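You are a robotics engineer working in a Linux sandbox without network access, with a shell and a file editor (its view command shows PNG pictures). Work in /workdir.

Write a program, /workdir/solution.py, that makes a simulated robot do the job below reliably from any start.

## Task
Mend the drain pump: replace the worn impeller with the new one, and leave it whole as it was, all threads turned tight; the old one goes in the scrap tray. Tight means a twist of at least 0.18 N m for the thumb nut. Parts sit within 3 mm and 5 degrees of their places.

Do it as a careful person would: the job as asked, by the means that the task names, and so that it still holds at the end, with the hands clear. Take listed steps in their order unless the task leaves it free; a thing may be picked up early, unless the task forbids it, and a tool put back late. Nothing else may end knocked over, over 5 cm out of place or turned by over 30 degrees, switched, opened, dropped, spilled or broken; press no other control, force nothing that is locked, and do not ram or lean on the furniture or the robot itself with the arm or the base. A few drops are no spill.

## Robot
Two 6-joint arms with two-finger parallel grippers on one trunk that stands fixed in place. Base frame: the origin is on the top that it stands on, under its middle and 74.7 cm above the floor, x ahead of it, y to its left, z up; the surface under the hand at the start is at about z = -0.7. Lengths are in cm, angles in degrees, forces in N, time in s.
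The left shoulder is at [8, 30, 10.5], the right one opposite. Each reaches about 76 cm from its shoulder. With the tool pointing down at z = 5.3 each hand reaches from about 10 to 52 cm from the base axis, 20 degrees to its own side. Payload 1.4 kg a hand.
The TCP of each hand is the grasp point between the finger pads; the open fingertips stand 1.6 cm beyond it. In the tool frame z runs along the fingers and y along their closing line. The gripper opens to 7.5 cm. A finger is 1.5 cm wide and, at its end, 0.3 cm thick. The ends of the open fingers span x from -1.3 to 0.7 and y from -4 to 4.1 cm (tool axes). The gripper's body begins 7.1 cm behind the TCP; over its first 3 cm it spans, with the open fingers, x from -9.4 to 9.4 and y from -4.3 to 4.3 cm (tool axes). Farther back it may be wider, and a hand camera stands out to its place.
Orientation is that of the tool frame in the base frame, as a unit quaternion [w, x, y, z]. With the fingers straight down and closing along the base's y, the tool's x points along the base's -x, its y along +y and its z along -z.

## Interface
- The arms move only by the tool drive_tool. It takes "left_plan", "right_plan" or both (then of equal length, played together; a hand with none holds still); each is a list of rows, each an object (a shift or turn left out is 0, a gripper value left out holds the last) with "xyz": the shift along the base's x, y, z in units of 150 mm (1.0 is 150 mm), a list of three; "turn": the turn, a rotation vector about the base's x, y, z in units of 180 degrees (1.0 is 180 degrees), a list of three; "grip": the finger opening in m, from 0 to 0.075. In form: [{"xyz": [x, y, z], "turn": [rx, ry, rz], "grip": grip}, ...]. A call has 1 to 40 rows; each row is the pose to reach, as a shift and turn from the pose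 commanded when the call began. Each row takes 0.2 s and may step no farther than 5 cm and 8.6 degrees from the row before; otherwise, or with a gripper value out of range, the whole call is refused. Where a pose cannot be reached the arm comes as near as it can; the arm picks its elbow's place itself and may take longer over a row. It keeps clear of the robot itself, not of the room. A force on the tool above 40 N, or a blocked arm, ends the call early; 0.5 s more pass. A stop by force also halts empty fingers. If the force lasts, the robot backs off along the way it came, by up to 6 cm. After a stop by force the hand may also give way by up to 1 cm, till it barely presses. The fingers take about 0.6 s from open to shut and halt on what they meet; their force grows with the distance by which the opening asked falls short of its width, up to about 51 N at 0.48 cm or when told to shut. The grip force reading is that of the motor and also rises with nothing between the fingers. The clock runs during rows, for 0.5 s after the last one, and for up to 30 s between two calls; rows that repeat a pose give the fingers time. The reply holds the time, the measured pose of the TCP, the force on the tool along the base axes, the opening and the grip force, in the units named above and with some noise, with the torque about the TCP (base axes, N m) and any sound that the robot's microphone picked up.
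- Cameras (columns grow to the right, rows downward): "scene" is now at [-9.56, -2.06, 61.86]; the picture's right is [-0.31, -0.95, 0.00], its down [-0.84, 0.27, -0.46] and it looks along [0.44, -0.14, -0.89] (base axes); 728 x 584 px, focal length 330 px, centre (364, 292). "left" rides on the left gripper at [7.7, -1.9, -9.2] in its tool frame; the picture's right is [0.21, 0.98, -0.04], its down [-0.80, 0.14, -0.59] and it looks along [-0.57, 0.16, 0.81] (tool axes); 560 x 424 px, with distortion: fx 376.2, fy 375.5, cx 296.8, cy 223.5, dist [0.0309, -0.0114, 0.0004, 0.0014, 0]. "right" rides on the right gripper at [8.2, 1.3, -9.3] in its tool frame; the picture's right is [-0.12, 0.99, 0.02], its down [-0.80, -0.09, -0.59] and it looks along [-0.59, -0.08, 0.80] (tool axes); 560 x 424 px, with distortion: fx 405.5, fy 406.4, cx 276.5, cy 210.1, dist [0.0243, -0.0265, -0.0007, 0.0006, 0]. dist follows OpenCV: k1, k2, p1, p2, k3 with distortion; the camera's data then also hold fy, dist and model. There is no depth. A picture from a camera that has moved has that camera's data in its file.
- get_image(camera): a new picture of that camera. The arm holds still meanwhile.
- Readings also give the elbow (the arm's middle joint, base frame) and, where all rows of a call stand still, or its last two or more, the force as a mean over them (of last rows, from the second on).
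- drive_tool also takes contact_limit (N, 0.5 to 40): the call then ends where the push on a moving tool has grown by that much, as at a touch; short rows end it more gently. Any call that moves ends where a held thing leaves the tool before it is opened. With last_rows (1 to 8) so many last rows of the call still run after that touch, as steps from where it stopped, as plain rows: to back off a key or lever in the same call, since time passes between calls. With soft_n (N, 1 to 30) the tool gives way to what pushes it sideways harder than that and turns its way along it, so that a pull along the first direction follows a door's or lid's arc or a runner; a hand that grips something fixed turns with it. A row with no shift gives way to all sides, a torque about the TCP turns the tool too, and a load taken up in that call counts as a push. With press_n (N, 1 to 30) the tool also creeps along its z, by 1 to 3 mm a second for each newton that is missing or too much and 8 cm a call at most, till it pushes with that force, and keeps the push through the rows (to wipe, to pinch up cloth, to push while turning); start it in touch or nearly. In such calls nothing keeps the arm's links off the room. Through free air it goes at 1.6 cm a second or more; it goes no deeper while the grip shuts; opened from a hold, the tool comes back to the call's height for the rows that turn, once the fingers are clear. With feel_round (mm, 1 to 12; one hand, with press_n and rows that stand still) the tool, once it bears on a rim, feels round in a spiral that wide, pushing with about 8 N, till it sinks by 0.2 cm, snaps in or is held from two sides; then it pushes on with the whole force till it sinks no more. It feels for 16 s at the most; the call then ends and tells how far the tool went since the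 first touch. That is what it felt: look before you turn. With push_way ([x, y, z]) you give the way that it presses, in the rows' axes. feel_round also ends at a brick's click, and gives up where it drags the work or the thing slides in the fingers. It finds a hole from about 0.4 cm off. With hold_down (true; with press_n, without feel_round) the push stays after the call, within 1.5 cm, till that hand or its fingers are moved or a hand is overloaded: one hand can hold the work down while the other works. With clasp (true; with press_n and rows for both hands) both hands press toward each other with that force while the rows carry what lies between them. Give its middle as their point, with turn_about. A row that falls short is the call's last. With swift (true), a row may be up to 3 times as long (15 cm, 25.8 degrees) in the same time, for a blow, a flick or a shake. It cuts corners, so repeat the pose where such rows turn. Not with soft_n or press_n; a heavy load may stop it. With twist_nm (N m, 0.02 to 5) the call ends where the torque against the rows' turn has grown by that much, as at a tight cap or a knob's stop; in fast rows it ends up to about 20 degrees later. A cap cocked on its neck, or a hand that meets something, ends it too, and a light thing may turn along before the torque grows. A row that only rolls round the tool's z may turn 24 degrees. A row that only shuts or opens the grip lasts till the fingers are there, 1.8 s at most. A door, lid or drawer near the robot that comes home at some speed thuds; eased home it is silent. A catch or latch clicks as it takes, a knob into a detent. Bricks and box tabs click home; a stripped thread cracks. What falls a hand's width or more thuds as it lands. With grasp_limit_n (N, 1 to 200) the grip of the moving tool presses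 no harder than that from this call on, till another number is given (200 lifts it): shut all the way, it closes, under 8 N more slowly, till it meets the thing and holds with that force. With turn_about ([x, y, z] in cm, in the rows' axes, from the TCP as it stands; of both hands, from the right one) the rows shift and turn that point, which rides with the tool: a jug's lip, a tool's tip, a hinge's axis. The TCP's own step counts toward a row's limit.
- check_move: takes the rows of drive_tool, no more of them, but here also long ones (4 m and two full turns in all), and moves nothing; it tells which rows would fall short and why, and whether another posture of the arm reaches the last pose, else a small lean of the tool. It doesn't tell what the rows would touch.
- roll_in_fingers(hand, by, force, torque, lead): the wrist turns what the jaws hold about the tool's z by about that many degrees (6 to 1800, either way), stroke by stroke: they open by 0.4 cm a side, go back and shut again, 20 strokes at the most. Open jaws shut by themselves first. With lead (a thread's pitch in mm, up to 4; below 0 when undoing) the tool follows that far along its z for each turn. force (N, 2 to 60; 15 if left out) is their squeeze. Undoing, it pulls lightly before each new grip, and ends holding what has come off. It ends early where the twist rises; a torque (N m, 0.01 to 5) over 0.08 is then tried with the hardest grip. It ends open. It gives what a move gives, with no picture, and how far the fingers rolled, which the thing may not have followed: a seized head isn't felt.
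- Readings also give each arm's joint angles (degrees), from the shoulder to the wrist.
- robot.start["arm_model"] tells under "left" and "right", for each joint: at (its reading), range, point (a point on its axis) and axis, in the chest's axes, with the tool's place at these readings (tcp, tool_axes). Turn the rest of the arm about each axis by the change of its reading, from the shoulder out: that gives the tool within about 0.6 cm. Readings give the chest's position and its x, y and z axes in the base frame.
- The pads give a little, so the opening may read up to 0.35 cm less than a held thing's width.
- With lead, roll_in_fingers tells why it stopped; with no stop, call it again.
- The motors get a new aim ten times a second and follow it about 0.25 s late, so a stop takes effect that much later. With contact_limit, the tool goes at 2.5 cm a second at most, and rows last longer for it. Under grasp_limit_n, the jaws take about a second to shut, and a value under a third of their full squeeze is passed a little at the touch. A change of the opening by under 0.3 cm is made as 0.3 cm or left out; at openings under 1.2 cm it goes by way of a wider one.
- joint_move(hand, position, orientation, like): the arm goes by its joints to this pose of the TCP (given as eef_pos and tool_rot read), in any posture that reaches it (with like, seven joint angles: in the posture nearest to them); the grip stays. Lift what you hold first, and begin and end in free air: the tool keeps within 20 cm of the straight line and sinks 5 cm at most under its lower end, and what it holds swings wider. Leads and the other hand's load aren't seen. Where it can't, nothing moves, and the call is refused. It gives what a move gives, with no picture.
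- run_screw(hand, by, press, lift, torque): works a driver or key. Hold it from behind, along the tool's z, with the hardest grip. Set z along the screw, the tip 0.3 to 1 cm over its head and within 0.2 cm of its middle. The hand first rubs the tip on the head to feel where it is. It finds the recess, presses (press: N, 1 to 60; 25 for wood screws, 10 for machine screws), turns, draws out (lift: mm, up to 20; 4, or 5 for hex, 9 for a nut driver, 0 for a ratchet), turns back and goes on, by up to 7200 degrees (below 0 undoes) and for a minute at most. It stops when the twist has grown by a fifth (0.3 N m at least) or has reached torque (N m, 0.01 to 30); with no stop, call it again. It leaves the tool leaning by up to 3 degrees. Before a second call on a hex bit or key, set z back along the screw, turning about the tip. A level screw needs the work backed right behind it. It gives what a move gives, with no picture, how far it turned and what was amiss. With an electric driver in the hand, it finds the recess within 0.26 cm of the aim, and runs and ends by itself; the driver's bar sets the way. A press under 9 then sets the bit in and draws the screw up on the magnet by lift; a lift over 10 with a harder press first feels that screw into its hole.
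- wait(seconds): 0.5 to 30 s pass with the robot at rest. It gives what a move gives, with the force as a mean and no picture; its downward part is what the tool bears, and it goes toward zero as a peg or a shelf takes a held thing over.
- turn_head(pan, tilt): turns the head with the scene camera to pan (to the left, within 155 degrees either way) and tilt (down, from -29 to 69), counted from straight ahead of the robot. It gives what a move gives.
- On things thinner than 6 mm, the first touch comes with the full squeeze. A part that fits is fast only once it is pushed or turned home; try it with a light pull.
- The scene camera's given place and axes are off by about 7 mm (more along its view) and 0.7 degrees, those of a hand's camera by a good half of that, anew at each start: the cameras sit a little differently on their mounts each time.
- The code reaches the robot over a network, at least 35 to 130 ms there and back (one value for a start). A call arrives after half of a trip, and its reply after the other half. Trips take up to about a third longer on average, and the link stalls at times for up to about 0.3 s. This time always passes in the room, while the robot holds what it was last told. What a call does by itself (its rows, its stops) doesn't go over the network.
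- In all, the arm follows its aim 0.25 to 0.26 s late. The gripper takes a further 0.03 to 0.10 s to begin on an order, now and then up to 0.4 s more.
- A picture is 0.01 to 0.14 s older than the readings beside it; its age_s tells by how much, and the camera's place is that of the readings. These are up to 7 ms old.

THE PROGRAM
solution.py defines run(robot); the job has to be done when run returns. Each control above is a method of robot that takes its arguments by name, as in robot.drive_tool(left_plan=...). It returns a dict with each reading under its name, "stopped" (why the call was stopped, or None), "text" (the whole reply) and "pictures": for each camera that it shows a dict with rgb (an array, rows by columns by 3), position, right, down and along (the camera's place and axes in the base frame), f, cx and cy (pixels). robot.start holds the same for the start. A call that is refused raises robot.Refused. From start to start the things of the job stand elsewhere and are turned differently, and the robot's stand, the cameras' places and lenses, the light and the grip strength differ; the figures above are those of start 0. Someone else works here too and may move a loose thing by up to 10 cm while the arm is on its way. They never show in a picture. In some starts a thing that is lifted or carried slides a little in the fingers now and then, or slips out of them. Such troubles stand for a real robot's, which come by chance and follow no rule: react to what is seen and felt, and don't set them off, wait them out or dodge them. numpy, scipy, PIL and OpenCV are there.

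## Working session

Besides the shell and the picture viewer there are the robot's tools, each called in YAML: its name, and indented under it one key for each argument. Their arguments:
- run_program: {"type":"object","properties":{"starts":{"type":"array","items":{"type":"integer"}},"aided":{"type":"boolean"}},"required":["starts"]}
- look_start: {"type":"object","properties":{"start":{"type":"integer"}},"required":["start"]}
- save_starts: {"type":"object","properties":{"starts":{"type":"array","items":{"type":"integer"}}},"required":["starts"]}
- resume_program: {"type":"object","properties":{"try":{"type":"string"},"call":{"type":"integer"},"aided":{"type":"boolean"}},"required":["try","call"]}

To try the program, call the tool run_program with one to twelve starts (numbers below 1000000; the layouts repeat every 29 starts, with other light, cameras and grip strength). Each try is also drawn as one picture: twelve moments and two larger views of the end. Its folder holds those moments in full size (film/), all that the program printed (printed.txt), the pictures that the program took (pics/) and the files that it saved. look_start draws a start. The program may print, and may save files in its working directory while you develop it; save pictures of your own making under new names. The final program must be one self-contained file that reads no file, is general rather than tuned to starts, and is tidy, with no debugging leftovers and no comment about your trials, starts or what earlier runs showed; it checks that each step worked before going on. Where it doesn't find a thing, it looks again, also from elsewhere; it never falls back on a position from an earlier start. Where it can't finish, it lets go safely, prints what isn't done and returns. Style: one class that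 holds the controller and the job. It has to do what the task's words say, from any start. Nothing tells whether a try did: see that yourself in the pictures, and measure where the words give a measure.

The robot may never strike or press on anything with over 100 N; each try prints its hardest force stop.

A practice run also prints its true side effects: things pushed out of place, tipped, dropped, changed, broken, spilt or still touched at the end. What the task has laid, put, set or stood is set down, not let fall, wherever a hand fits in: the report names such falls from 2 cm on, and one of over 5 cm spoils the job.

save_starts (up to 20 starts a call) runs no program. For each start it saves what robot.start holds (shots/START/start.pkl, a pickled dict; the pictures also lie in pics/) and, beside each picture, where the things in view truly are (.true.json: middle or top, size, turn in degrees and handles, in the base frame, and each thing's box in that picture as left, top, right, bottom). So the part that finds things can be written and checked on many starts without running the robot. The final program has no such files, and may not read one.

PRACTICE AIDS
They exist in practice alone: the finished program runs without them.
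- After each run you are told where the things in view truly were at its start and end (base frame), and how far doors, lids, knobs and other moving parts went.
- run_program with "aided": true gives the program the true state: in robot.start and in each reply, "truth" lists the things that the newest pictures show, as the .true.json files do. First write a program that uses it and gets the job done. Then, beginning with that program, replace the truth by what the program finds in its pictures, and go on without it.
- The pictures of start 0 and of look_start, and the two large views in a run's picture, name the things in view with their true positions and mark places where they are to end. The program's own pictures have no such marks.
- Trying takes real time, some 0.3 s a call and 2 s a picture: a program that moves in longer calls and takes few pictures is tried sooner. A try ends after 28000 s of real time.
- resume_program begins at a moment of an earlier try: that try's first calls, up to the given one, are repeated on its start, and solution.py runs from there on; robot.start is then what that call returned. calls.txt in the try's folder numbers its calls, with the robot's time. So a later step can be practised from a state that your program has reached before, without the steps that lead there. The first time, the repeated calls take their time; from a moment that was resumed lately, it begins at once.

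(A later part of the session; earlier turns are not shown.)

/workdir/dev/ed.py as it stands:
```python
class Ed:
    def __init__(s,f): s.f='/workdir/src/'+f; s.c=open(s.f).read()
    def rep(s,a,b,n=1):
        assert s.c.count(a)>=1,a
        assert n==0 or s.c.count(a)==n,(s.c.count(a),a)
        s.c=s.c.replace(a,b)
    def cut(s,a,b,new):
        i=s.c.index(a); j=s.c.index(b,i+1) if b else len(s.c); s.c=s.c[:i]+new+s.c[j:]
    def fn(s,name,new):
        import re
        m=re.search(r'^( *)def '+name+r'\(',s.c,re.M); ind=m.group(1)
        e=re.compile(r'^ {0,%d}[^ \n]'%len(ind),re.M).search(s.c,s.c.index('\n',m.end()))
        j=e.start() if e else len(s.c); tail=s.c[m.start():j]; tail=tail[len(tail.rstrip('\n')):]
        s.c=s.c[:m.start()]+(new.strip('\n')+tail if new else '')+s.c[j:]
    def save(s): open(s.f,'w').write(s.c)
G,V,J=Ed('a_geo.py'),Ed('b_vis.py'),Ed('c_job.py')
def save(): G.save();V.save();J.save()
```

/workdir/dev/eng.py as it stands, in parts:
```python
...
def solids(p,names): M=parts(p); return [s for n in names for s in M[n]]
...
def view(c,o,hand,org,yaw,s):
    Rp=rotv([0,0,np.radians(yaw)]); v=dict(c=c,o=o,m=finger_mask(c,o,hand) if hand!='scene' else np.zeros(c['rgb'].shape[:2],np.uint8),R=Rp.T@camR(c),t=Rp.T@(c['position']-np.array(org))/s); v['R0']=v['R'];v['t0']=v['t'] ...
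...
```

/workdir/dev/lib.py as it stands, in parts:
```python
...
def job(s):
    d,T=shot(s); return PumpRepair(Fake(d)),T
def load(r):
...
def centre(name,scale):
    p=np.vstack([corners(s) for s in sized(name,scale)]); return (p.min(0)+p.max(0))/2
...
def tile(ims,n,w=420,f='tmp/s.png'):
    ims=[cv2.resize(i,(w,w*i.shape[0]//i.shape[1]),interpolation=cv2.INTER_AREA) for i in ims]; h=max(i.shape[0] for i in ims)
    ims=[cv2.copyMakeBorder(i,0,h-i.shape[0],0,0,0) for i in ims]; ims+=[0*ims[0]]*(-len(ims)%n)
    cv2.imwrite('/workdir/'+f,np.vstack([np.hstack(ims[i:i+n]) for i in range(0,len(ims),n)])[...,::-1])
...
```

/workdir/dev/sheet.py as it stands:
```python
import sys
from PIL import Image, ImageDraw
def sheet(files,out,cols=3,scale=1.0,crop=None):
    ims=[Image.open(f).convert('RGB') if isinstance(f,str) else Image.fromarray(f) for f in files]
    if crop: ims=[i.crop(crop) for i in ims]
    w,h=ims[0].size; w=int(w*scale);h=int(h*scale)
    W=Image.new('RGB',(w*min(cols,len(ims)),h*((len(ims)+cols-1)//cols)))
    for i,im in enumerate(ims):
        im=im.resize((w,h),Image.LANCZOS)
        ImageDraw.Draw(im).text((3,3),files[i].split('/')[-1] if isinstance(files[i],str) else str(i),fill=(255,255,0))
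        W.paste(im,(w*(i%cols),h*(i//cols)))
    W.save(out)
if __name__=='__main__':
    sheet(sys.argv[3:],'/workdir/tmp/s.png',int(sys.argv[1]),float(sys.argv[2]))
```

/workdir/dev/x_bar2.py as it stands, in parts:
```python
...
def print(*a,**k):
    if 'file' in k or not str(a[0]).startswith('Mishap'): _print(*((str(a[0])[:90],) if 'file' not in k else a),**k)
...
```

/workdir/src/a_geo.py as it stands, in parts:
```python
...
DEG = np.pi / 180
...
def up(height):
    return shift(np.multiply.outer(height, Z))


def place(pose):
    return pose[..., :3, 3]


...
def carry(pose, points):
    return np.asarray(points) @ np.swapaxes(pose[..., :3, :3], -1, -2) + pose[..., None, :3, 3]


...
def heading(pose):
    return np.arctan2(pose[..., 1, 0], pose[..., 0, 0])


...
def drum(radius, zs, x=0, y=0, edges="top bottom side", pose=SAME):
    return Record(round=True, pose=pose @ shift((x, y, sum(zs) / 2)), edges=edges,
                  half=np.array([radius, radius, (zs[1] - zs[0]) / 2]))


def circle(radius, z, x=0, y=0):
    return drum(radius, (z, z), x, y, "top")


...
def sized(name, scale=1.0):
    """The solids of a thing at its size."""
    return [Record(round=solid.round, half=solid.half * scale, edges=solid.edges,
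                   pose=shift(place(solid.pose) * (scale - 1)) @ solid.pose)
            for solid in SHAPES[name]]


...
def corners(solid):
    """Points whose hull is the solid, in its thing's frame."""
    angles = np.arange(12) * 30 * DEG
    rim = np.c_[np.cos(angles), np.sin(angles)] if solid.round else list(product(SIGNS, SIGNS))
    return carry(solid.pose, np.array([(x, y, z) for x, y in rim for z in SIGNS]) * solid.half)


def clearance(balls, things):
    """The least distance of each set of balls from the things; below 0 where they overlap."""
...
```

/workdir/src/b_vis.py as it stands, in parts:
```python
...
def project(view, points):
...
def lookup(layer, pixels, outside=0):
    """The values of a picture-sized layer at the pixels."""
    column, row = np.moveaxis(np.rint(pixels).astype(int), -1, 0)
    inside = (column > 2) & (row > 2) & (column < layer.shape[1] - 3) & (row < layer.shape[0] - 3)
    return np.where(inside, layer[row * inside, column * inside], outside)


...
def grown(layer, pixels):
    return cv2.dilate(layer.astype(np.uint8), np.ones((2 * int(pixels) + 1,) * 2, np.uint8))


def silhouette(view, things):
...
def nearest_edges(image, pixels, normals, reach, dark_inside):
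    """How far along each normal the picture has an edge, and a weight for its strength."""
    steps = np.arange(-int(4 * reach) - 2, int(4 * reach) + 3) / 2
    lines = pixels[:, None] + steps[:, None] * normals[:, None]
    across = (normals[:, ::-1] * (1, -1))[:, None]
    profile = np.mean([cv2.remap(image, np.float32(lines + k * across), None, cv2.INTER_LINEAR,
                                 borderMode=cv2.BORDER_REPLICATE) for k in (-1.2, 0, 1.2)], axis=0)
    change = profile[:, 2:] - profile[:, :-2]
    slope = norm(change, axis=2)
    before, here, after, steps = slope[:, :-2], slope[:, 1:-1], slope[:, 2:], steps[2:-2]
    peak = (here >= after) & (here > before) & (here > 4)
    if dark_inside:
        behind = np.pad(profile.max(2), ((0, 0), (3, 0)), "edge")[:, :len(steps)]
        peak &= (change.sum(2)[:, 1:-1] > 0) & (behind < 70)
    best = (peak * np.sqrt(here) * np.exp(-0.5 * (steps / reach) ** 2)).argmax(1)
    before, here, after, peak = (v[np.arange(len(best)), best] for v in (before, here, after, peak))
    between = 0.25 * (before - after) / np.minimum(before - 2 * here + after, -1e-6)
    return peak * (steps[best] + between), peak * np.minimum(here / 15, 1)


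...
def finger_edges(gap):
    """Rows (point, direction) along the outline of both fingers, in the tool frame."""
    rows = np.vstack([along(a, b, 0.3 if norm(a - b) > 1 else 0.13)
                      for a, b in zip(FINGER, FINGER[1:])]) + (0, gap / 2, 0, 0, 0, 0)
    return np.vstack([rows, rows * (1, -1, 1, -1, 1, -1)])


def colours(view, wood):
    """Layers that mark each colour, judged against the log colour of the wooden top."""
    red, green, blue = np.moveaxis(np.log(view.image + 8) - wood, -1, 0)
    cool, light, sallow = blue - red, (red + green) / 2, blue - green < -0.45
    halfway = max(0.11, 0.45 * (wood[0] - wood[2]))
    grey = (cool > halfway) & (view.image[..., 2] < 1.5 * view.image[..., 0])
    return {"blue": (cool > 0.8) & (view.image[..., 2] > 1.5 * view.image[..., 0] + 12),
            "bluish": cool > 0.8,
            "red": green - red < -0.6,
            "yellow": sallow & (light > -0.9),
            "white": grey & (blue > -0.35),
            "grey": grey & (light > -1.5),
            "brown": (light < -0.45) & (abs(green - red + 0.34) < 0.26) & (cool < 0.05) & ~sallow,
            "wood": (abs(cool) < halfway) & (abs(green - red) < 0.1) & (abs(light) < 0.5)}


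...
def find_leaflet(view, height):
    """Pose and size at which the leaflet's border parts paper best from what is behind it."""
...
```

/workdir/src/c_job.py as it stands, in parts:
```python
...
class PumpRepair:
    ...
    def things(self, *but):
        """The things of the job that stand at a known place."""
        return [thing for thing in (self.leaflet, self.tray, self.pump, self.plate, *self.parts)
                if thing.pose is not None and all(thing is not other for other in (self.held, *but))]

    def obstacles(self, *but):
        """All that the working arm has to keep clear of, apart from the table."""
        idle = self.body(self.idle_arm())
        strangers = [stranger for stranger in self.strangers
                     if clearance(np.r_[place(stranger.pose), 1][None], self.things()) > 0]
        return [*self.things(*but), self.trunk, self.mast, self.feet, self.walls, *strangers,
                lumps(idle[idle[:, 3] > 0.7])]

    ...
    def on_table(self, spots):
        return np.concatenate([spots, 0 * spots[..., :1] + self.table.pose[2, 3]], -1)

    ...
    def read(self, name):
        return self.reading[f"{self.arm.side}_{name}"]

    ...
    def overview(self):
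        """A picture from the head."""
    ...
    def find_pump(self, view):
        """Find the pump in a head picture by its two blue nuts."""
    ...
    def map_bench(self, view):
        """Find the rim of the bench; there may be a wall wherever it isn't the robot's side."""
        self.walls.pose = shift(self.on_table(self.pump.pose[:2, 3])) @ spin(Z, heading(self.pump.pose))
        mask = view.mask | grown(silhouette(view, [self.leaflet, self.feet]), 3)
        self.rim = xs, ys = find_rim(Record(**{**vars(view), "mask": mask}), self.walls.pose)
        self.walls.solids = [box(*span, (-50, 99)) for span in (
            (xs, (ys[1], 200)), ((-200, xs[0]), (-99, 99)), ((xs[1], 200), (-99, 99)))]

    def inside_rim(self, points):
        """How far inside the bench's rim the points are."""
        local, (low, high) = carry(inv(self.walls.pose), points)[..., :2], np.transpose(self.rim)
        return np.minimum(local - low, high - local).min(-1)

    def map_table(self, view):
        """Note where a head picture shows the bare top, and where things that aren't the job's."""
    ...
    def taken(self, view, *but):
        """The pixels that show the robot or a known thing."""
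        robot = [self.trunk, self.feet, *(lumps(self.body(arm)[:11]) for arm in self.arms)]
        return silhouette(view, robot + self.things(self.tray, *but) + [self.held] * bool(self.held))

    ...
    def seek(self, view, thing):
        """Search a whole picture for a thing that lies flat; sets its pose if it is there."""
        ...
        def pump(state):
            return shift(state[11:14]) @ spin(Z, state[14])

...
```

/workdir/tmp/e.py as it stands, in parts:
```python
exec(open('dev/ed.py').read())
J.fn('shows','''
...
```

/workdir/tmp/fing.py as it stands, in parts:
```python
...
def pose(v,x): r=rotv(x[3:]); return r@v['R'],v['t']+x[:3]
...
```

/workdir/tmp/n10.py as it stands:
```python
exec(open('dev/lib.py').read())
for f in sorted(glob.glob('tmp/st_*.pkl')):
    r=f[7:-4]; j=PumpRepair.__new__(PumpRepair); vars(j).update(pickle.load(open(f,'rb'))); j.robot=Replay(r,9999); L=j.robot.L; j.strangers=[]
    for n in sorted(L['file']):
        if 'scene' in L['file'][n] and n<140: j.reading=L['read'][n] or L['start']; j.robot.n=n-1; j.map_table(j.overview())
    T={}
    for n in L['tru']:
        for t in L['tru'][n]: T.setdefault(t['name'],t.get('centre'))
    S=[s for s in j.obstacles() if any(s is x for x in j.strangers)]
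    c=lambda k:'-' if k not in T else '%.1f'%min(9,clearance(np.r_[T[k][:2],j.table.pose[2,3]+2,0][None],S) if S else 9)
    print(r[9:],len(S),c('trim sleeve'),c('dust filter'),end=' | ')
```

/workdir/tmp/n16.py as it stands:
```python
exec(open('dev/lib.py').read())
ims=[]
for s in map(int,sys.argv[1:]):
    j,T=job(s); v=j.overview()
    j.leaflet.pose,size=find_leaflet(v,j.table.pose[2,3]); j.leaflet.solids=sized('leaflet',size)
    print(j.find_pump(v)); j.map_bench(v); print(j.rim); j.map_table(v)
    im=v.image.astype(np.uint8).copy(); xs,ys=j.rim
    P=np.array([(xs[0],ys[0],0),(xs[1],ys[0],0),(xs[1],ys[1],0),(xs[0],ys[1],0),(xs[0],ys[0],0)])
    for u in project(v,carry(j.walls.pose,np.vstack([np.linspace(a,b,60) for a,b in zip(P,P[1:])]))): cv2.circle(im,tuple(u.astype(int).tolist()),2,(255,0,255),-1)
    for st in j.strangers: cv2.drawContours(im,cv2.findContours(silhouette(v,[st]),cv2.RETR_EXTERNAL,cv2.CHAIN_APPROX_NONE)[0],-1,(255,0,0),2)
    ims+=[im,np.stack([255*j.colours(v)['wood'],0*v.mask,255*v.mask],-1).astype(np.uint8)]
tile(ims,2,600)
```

```bash
cd /workdir && export OMP_NUM_THREADS=1; cat > dev/percept.py <<'E'
exec(open('/workdir/dev/lib.py').read())
import os
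from multiprocessing import Pool
def one(s):
    j,T=job(s); notes=[]; j.note=lambda *a:notes.append(a); v=j.overview(); R=dict(s=s,lay=s%29,fing=[a.match for a in j.arms],over=notes[0][1])
    j.leaflet.pose,size=find_leaflet(v,j.table.pose[2,3]); j.leaflet.solids=sized('leaflet',size)
    if 'leaflet' in T: R['leaf']=norm(carry(j.leaflet.pose,[centre('leaflet',size)])[0,:2]-T['leaflet']['centre'][:2])
    R['pump']=j.find_pump(v); R['wood']=np.exp(j.wood['scene'])-8
    R['hand']={a.side:np.median(a.view.image[:150].reshape(-1,3),0) for a in j.arms}
    R['hclip']={a.side:(a.view.image.max(2)>245).mean() for a in j.arms}
    if R['pump']:
        if 'clamp bar' in T: R['perr']=norm(j.pump.pose[:2,3]-T['clamp bar']['centre'][:2]); R['pyaw']=(heading(j.pump.pose)/DEG-T['clamp bar']['yaw']+180)%360-180
        j.map_bench(v); R['rim']=np.ravel(j.rim)
        if 'scrap tray' in T: j.table.pose=up(T['scrap tray']['centre'][2]-1.5)
        for t in (j.tray,j.new):
            if t.name not in T: j.seek(v,t); continue
            vis=1-lookup(v.mask|j.taken(v,t),project(v,T[t.name]['centre']+corners(drum(t.solids[0].half[1],(0,0)))),1).mean()
            R[t.name]=(vis,norm(t.pose[:2,3]-T[t.name]['centre'][:2]) if j.seek(v,t) else None)
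        j.map_table(v); P=j.on_table(j.cells); px=project(v,P)
        ok=(j.inside_rim(P)>10)&(lookup(grown(v.mask|silhouette(v,[*j.things(),j.feet]),8),px,1)==0)
        for k in ('trim sleeve','dust filter','scrap tray','new impeller'):
            if k in T: ok&=norm(j.cells-T[k]['centre'][:2],axis=-1)>9
        R['bare']=j.bare[ok].mean(); R['clip']=lookup(v.image[...,0]>245,px)[ok].mean()
        j.map_table(v); R['bare2']=j.bare[ok].mean()
    return R
if __name__=='__main__':
    S=sorted(map(int,os.listdir('/workdir/shots')))
    pickle.dump(Pool(2).map(one,S),open('/workdir/tmp/percept.pkl','wb'))
E
cat > dev/percept2.py <<'E'
import pickle,numpy as np
np.set_printoptions(precision=2,suppress=True,linewidth=200)
R=pickle.load(open('/workdir/tmp/percept.pkl','rb'))
def low(name,f,n=8):
    v=sorted((f(r),r['s'],r['lay']) for r in R if f(r) is not None); print(name,' '.join(f'{s}/{l}:{abs(x):.2f}' for x,s,l in v[:n]),'| median %.2f'%abs(v[len(v)//2][0]))
low('fingers',lambda r:min(r['fing'])); low('overview',lambda r:r['over']); low('leaflet err',lambda r:-r['leaf'] if 'leaf' in r else None)
print('no pump',sorted((r['lay'],r['s']) for r in R if not r['pump']))
low('pump err',lambda r:-r['perr'] if 'perr' in r else None); low('pump yaw',lambda r:-abs(r['pyaw']) if 'pyaw' in r else None)
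low('rim dev',lambda r:-abs(r['rim']-np.median([q['rim'] for q in R if q['lay']==r['lay'] and 'rim' in q],0))[[0,2,3]].max() if 'rim' in r else None,12)
for k in ('scrap tray','new impeller'):
    print(k,'missed',[(r['s'],r['lay']) for r in R if k in r and r[k][0]>.9 and r[k][1] is None],'of',sum(k in r and r[k][0]>.9 for r in R)); low(k+' err',lambda r:-r[k][1] if k in r and r[k][1] is not None else None,5)
low('bare',lambda r:r.get('bare'),14); low('bare2',lambda r:r.get('bare2'),14); low('clip',lambda r:-r['clip'] if 'clip' in r else None,12)
side=lambda r:'left' if r['lay'] in(3,7,11,14,15,18,20,24,26,27) else 'right'
low('hand clip',lambda r:-r['hclip'][side(r)],10); low('dark scene',lambda r:r['wood'].mean()); low('cast warm',lambda r:-r['wood'][0]/r['wood'][2]); low('cast cool',lambda r:r['wood'][0]/r['wood'][2])
E
time python dev/percept.py && python dev/percept2.py
```

```text
fingers 1079/6:0.25 19/19:0.26 1134/3:0.44 1049/5:0.46 1091/18:0.51 1112/10:0.56 1008/22:0.60 1124/22:0.61 | median 0.83
overview 1069/25:0.34 1107/5:0.35 1154/23:0.43 1020/5:0.51 38/9:0.57 1035/20:0.60 1158/27:0.60 285/24:0.60 | median 0.91
leaflet err 1107/5:1.20 1049/5:0.94 1078/5:0.94 1136/5:0.93 5/5:0.91 1020/5:0.89 1132/1:0.80 1076/3:0.79 | median 0.35
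no pump [(5, 5), (5, 34), (5, 1020), (5, 1078), (5, 1107), (5, 1136)]
pump err 1069/25:0.72 1104/2:0.68 1089/16:0.68 1031/16:0.67 2/2:0.66 1154/23:0.65 1133/2:0.63 31/2:0.63 | median 0.24
pump yaw 1049/5:2.11 1088/15:1.22 0/0:1.01 1031/16:0.99 1057/13:0.97 29/0:0.95 11/11:0.95 1030/15:0.94 | median 0.29
rim dev 1016/1:30.00 1028/13:30.00 1074/1:30.00 33/4:28.00 1106/4:28.00 1070/26:26.00 1092/19:26.00 1080/7:25.00 1065/21:20.00 1117/15:20.00 6/6:19.00 1079/6:19.00 | median 3.50
scrap tray missed [] of 106
scrap tray err 1069/25:1.19 1141/10:0.88 1037/22:0.84 33/4:0.79 39/10:0.79 | median 0.48
new impeller missed [] of 177
new impeller err 1069/25:0.72 1154/23:0.71 1035/20:0.70 1031/16:0.64 1064/20:0.63 | median 0.27
bare 285/24:0.58 1058/14:0.76 1154/23:0.79 27/27:0.84 1035/20:0.86 1012/26:0.87 14/14:0.90 1010/24:0.90 1129/27:0.92 1145/14:0.93 1062/18:0.93 32/3:0.95 1114/12:0.96 1051/7:0.96 | median 1.00
bare2 285/24:0.57 1058/14:0.76 1154/23:0.84 27/27:0.86 1035/20:0.87 14/14:0.94 1012/26:0.94 1066/22:0.94 1129/27:0.94 1124/22:0.95 1082/9:0.96 1153/22:0.96 1114/12:0.97 1095/22:0.97 | median 1.00
clip 1154/23:0.87 285/24:0.76 1114/12:0.32 1058/14:0.32 1134/3:0.26 1063/19:0.23 1035/20:0.20 1128/26:0.14 1096/23:0.13 1091/18:0.11 1069/25:0.06 27/27:0.03 | median 0.00
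hand clip 1134/3:0.46 1091/18:0.31 1098/25:0.13 1074/1:0.12 13/13:0.10 1073/0:0.09 1062/18:0.07 1079/6:0.07 18/18:0.06 1046/2:0.04 | median 0.00
dark scene 1080/7:97.28 1047/3:102.32 3/3:105.12 12/12:106.16 1102/0:107.72 1056/12:108.16 1018/3:108.46 1150/19:109.80 | median 143.18
cast warm 285/24:2.94 1078/5:2.63 1097/24:2.51 1080/7:2.25 20/20:2.24 1079/6:2.17 1047/3:2.17 1027/12:2.04 | median 1.61
cast cool 2/2:1.16 1052/8:1.21 1095/22:1.25 25/25:1.31 32/3:1.33 1082/9:1.34 1124/22:1.34 19/19:1.35 | median 1.61
real	1m23.542s
user	2m27.971s
sys	0m3.544s
```

```bash
cd /workdir && export OMP_NUM_THREADS=1 && sed -i 's/tile(ims,2,600)/tile(ims,4,350)/; s/print(j.find_pump(v)); j.map_bench(v); print(j.rim)/j.find_pump(v); j.map_bench(v); print(s,np.ravel(j.rim))/' tmp/n16.py && python tmp/n16.py 1058 1154 27 1035 1012 1066; python - <<'E'
import pickle,numpy as np
R=[r for r in pickle.load(open('/workdir/tmp/percept.pkl','rb')) if 'rim' in r]
D=np.array([r['rim']-np.median([q['rim'] for q in R if q['lay']==r['lay']],0) for r in R])
for k,n in enumerate(('left','right','near','far')): print(n,[(r['s'],int(r['rim'][k]),int(d)) for r,d in zip(R,D[:,k]) if abs(d)>4][:14],(abs(D[:,k])>4).sum())
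E
```

```text
1058 [-71  62 -25  50]
1154 [-70  71 -25  51]
27 [-70  71 -26  51]
1035 [-86  69 -25  50]
1012 [-59  71 -25  50]
1066 [-70  70 -25  50]
left [(6, -88, -19), (10, -59, 11), (11, -79, -4), (16, -59, 11), (18, -71, 9), (21, -58, 10), (25, -57, 13), (33, -88, -28), (285, -84, -14), (1002, -60, 10), (1007, -57, 11), (1008, -60, 10), (1009, -88, -18), (1011, -88, -18)] 90
right [(3, 58, -12), (1004, 59, -11), (1042, 64, -6), (1058, 62, -8), (1105, 59, -11)] 5
near [] 0
far [(1019, 51, 12), (1043, 50, 12), (1063, 58, 5), (1106, 54, 15)] 4
```

View /workdir/tmp/s.png

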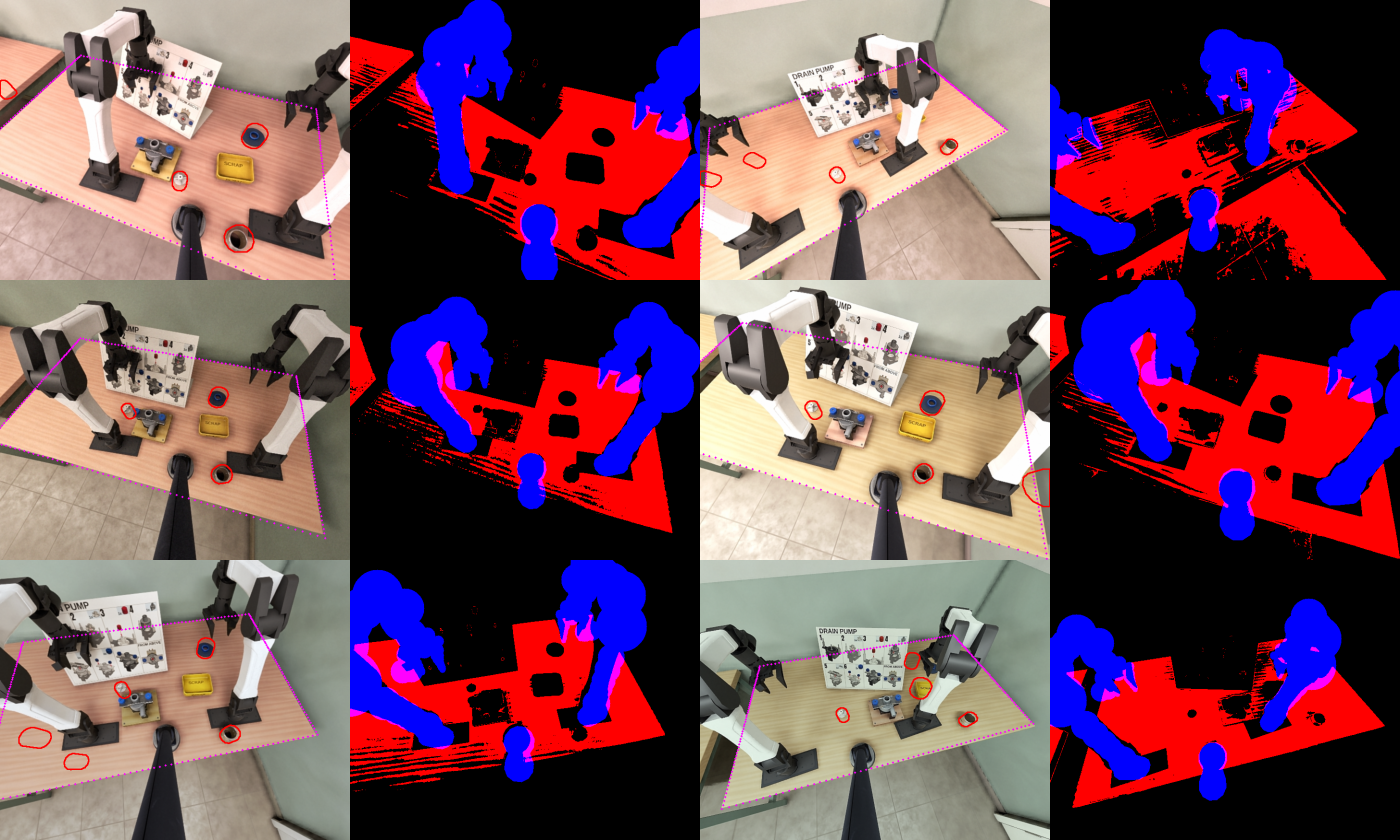

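```bash
cd /workdir && export OMP_NUM_THREADS=1 && python - <<'E'
exec(open('dev/ed.py').read())
V.rep('''    """Layers that mark each colour, judged against the log colour of the wooden top."""''','''    """Layers that mark each colour, judged against the log colour of the top, which pales in glare."""''')
V.rep("""    halfway = max(0.11, 0.45 * (wood[0] - wood[2]))
""","""    halfway = max(0.11, 0.45 * (wood[0] - wood[2]))
    glare = np.maximum(green, 0) * np.where(view.image[..., 0] > 245, 1, 0.4)
""")
V.rep("""            "wood": (abs(cool) < halfway) & (abs(green - red) < 0.1) & (abs(light) < 0.5)}""","""            "wood": (abs(cool) < halfway + glare) & (abs(green - red) < 0.11 + glare) & (light > -0.5)}""")
save()
E
python - <<'E'
s=open('/workdir/dev/percept.py').read()
s=s.replace("    return R\nif","""        S=[x for x in j.obstacles() if any(x is y for y in j.strangers) and j.inside_rim([place(x.pose)])>3]
        R['phantoms']=[place(x.pose)[:2].round().tolist() for x in S if all(norm(place(x.pose)[:2]-t['centre'][:2])>8 for t in T.values() if 'centre' in t)]
        for k in ('trim sleeve','dust filter'):
            if k in T and not lookup(grown(v.mask|silhouette(v,j.things()),8),project(v,[T[k]['centre']]),1): R[k]=clearance(np.r_[T[k]['centre'][:2],j.table.pose[2,3]+2,0][None],S)
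    return R
if""")
open('/workdir/dev/percept.py','w').write(s)
open('/workdir/dev/percept2.py','a').write("""print('phantoms',[(r['s'],r['phantoms']) for r in R if r.get('phantoms')])
for k in ('trim sleeve','dust filter'): print(k,[r['s'] for r in R if k in r and r[k]>-1],'of',sum(k in r for r in R))
""")
E
python dev/percept.py && python dev/percept2.py | grep -e ^bare -e ^phant -e ^trim -e ^dust -e missed | cut -c1-900; python tmp/n10.py
```

```text
scrap tray missed [] of 106
new impeller missed [] of 177
bare 1154/23:0.87 1066/22:0.96 1124/22:0.96 1095/22:0.97 1082/9:0.97 1153/22:0.97 1052/8:0.97 22/22:0.98 11/11:0.98 1065/21:0.98 1008/22:0.99 25/25:0.99 1106/4:0.99 1114/12:0.99 | median 1.00
bare2 1154/23:0.84 1066/22:0.94 1124/22:0.95 1082/9:0.95 1095/22:0.97 1075/2:0.97 1153/22:0.97 22/22:0.97 1052/8:0.97 11/11:0.98 1008/22:0.98 1091/18:0.98 1149/18:0.98 1106/4:0.98 | median 1.00
phantoms [(2, [[46.0, 56.0]]), (4, [[27.0, 42.0]]), (7, [[40.0, 62.0], [-6.0, -23.0]]), (9, [[-8.0, -46.0]]), (15, [[-4.0, -15.0]]), (22, [[46.0, -49.0]]), (24, [[-3.0, -15.0]]), (36, [[-6.0, -23.0]]), (38, [[20.0, -32.0], [-8.0, -44.0]]), (285, [[-3.0, -16.0]]), (1001, [[-4.0, -14.0]]), (1007, [[22.0, 39.0]]), (1010, [[-3.0, -15.0]]), (1022, [[-6.0, -23.0]]), (1024, [[-8.0, -46.0]]), (1030, [[-4.0, -15.0]]), (1037, [[47.0, -49.0]]), (1039, [[-3.0, -15.0]]), (1050, [[60.0, -27.0]]), (1051, [[-7.0, -23.0]]), (1053, [[-8.0, -45.0]]), (1059, [[-4.0, -15.0]]), (1061, [[21.0, 54.0]]), (1065, [[18.0, 36.0]]), (1066, [[45.0, -46.0]]), (1068, [[-3.0, -16.0]]), (1074, [[16.0, -29.0]]), (1080, [[-7.0, -23.0]]), (1082, [[-8.0, -45.0]]), (1088, [[-4.0, -14.0]]), (1091, [[0.0, 82.0]]), (1095, [[21.0, 53.0], [46.0, -47.0]]), (1097, [[-3.0, -15.0]]), (1104, [[49.0, 57.0]]), (1109, [[-6.0, -23.0]]),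 (11
trim sleeve [1055, 1142] of 154
dust filter [] of 101
244 4 -1.5 -2.0 | 245 2 -1.7 -2.0 | 246 4 -2.0 -2.0 | 247 7 -2.0 -2.0 | 248 1 -1.7 9.0 | 249 5 -2.0 1.1 | 250 9 -2.0 -2.0 | 254 2 9.0 -2.0 | 203 2 -1.8 -2.0 | 204 2 -1.7 2.3 | 205 4 -1.4 -2.0 | 206 4 -2.0 -2.0 | 244 2 -1.7 -2.0 | 249 6 -2.0 -2.0 | 251 2 9.0 -2.0 | 252 2 -2.0 -2.0 | 253 2 -2.0 9.0 | 255 2 -1.8 -1.8 | 256 5 -2.0 -2.0 | 257 3 -1.5 -2.0 | 258 2 -2.0 -2.0 | 259 3 -2.0 -2.0 | 260 3 -1.7 -2.0 | 261 5 -1.5 -2.0 | 262 6 -2.0 9.0 | 263 2 -1.5 -2.0 | 264 3 -2.0 -2.0 | 266 3 9.0 -2.0 | 267 3 -1.9 -2.0 | 280 2 -1.5 -2.0 | 
```

```bash
cd /workdir && export OMP_NUM_THREADS=1 && cat > tmp/n17.py <<'E'
exec(open('dev/lib.py').read())
ims=[]
for s in map(int,sys.argv[1:]):
    j,T=job(s); a=min(j.arms,key=lambda a:a.match); im=a.view.image.astype(np.uint8).copy()
    for u in project(a.view,carry(inv(a.mount),finger_edges(7.5)[:,:3])): cv2.circle(im,tuple(np.round(u).astype(int).tolist()),2,(0,255,0),-1)
    cv2.putText(im,f'{s} {a.side} {a.match:.2f}',(5,30),0,1,(255,0,255),2); ims.append(im)
tile(ims,3,400)
E
python tmp/n17.py 1079 19 1134 1049 1091 1112
```

```text
(no output)
```

View /workdir/tmp/s.png

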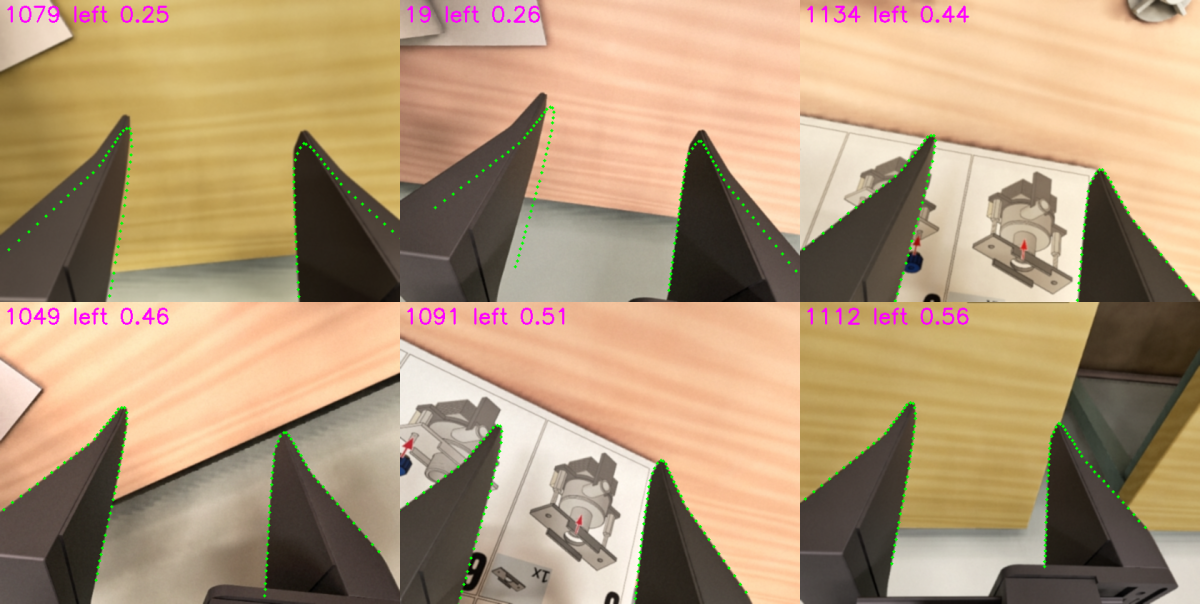

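```bash
cd /workdir && export OMP_NUM_THREADS=1 && sed -i "s/R=dict(s=s,/R=dict(s=s,mount=[place(a.mount) for a in j.arms],stated=[place(a.stated_mount) for a in j.arms],/" dev/percept.py && python dev/percept.py && cp tmp/percept.pkl tmp/percept0.pkl && python - <<'E'
exec(open('dev/ed.py').read())
V.rep("""        peak &= (change.sum(2)[:, 1:-1] > 0) & (behind < 70)""","""        dark = max(70, 0.55 * np.median(profile.max((1, 2))))
        peak &= (change.sum(2)[:, 1:-1] > 0) & (behind < dark)""")
V.rep("""    glare = np.maximum(green, 0) * np.where(view.image[..., 0] > 245, 1, 0.4)
""","""    clipped = np.maximum(view.image[..., 0] + 8, np.exp(wood[0])) > 253
    glare = np.where(clipped, abs(green), 0.4 * np.maximum(green, 0))
""")
save()
E
python dev/percept.py && python dev/percept2.py | grep -v -e ^phant -e ^rim -e clip -e ^cast -e ^dark | cut -c1-300; cat > tmp/n18.py <<'E'
import pickle,numpy as np
np.set_printoptions(precision=2,suppress=True,linewidth=200)
A,B=(pickle.load(open(f'/workdir/tmp/{f}.pkl','rb')) for f in('percept0','percept'))
D=sorted(((np.linalg.norm(a['mount'][k]-b['mount'][k]),a['s'],k,a['fing'][k],b['fing'][k],np.linalg.norm(b['mount'][k]-b['stated'][k])) for a,b in zip(A,B) for k in(0,1)),reverse=True)
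print(np.array(D[:8])); print(np.median([d[0] for d in D]), max(d[5] for d in D))
E
python tmp/n18.py
```

```text
fingers 23/23:0.70 1122/20:0.71 1041/26:0.71 26/26:0.73 1060/16:0.73 1157/26:0.74 1066/22:0.74 39/10:0.76 | median 0.88
overview 1150/19:0.81 1112/10:0.82 1136/5:0.83 1092/19:0.84 1004/18:0.85 1063/19:0.86 1059/15:0.86 1075/2:0.87 | median 0.96
leaflet err 1078/5:0.98 1049/5:0.97 5/5:0.92 1136/5:0.90 1020/5:0.85 1105/3:0.82 1132/1:0.81 1089/16:0.80 | median 0.34
no pump [(5, 5), (5, 34), (5, 1020), (5, 1078), (5, 1107), (5, 1136)]
pump err 1104/2:0.68 1089/16:0.68 1031/16:0.67 2/2:0.65 1133/2:0.63 31/2:0.63 1147/16:0.60 1046/2:0.59 | median 0.23
pump yaw 1049/5:2.10 1088/15:1.22 0/0:1.01 1031/16:0.98 1057/13:0.97 29/0:0.95 1030/15:0.94 11/11:0.93 | median 0.29
scrap tray missed [] of 106
scrap tray err 1141/10:0.92 1037/22:0.84 33/4:0.79 39/10:0.79 1108/6:0.77 | median 0.48
new impeller missed [] of 177
new impeller err 1031/16:0.68 1064/20:0.63 1076/3:0.63 1142/11:0.62 1113/11:0.57 | median 0.27
bare 1066/22:0.96 1124/22:0.96 1095/22:0.97 1082/9:0.97 1153/22:0.97 1052/8:0.97 22/22:0.98 11/11:0.98 1065/21:0.98 1008/22:0.99 1106/4:0.99 25/25:0.99 1126/24:0.99 1114/12:0.99 | median 1.00
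bare2 1066/22:0.94 1124/22:0.95 1082/9:0.95 1095/22:0.97 1153/22:0.97 1075/2:0.97 22/22:0.97 1052/8:0.97 11/11:0.98 1008/22:0.98 1091/18:0.98 1149/18:0.98 1106/4:0.98 18/18:0.98 | median 1.00
trim sleeve [1055, 1142] of 154
dust filter [] of 101
[[   0.94   19.      0.      0.26    0.97    1.18]
 [   0.52 1079.      0.      0.25    0.89    0.47]
 [   0.05 1144.      1.      0.82    0.95    0.07]
 [   0.04 1112.      0.      0.56    0.85    0.22]
 [   0.03 1129.      1.      0.83    0.98    0.32]
 [   0.03   13.      1.      0.84    0.97    0.57]
 [   0.03 1012.      1.      0.65    0.95    0.55]
 [   0.03 1134.      0.      0.44    0.8     0.54]]
0.0006863721443362471 1.5748998660084175
```

```bash
cd /workdir && cat build.sh && bash build.sh final && cp solution.py tmp/final_045.py && diff tmp/final_044.py solution.py; awk 'length>112' solution.py | wc -l; grep -n -E "note|trace|_cmp|open\(|truth" solution.py | head; wc -l solution.py
```

```text
#!/bin/bash
cd /workdir
if [ "$1" = final ]; then cat src/*.py | grep -v '#D$' > solution.py; else cat src/*.py dev/hooks.py $1 > solution.py; fi
python -m py_compile solution.py && wc -l solution.py
1801 solution.py
463c463,464
<         peak &= (change.sum(2)[:, 1:-1] > 0) & (behind < 70)
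---
>         dark = max(70, 0.55 * np.median(profile.max((1, 2))))
>         peak &= (change.sum(2)[:, 1:-1] > 0) & (behind < dark)
519c520
<     """Layers that mark each colour, judged against the log colour of the wooden top."""
---
>     """Layers that mark each colour, judged against the log colour of the top, which pales in glare."""
522a524,525
>     clipped = np.maximum(view.image[..., 0] + 8, np.exp(wood[0])) > 253
>     glare = np.where(clipped, abs(green), 0.4 * np.maximum(green, 0))
531c534
<             "wood": (abs(cool) < halfway) & (abs(green - red) < 0.1) & (abs(light) < 0.5)}
---
>             "wood": (abs(cool) < halfway + glare) & (abs(green - red) < 0.11 + glare) & (light > -0.5)}
0
1228:        """Find a lost thing and note how it lies."""
1801 solution.py
```

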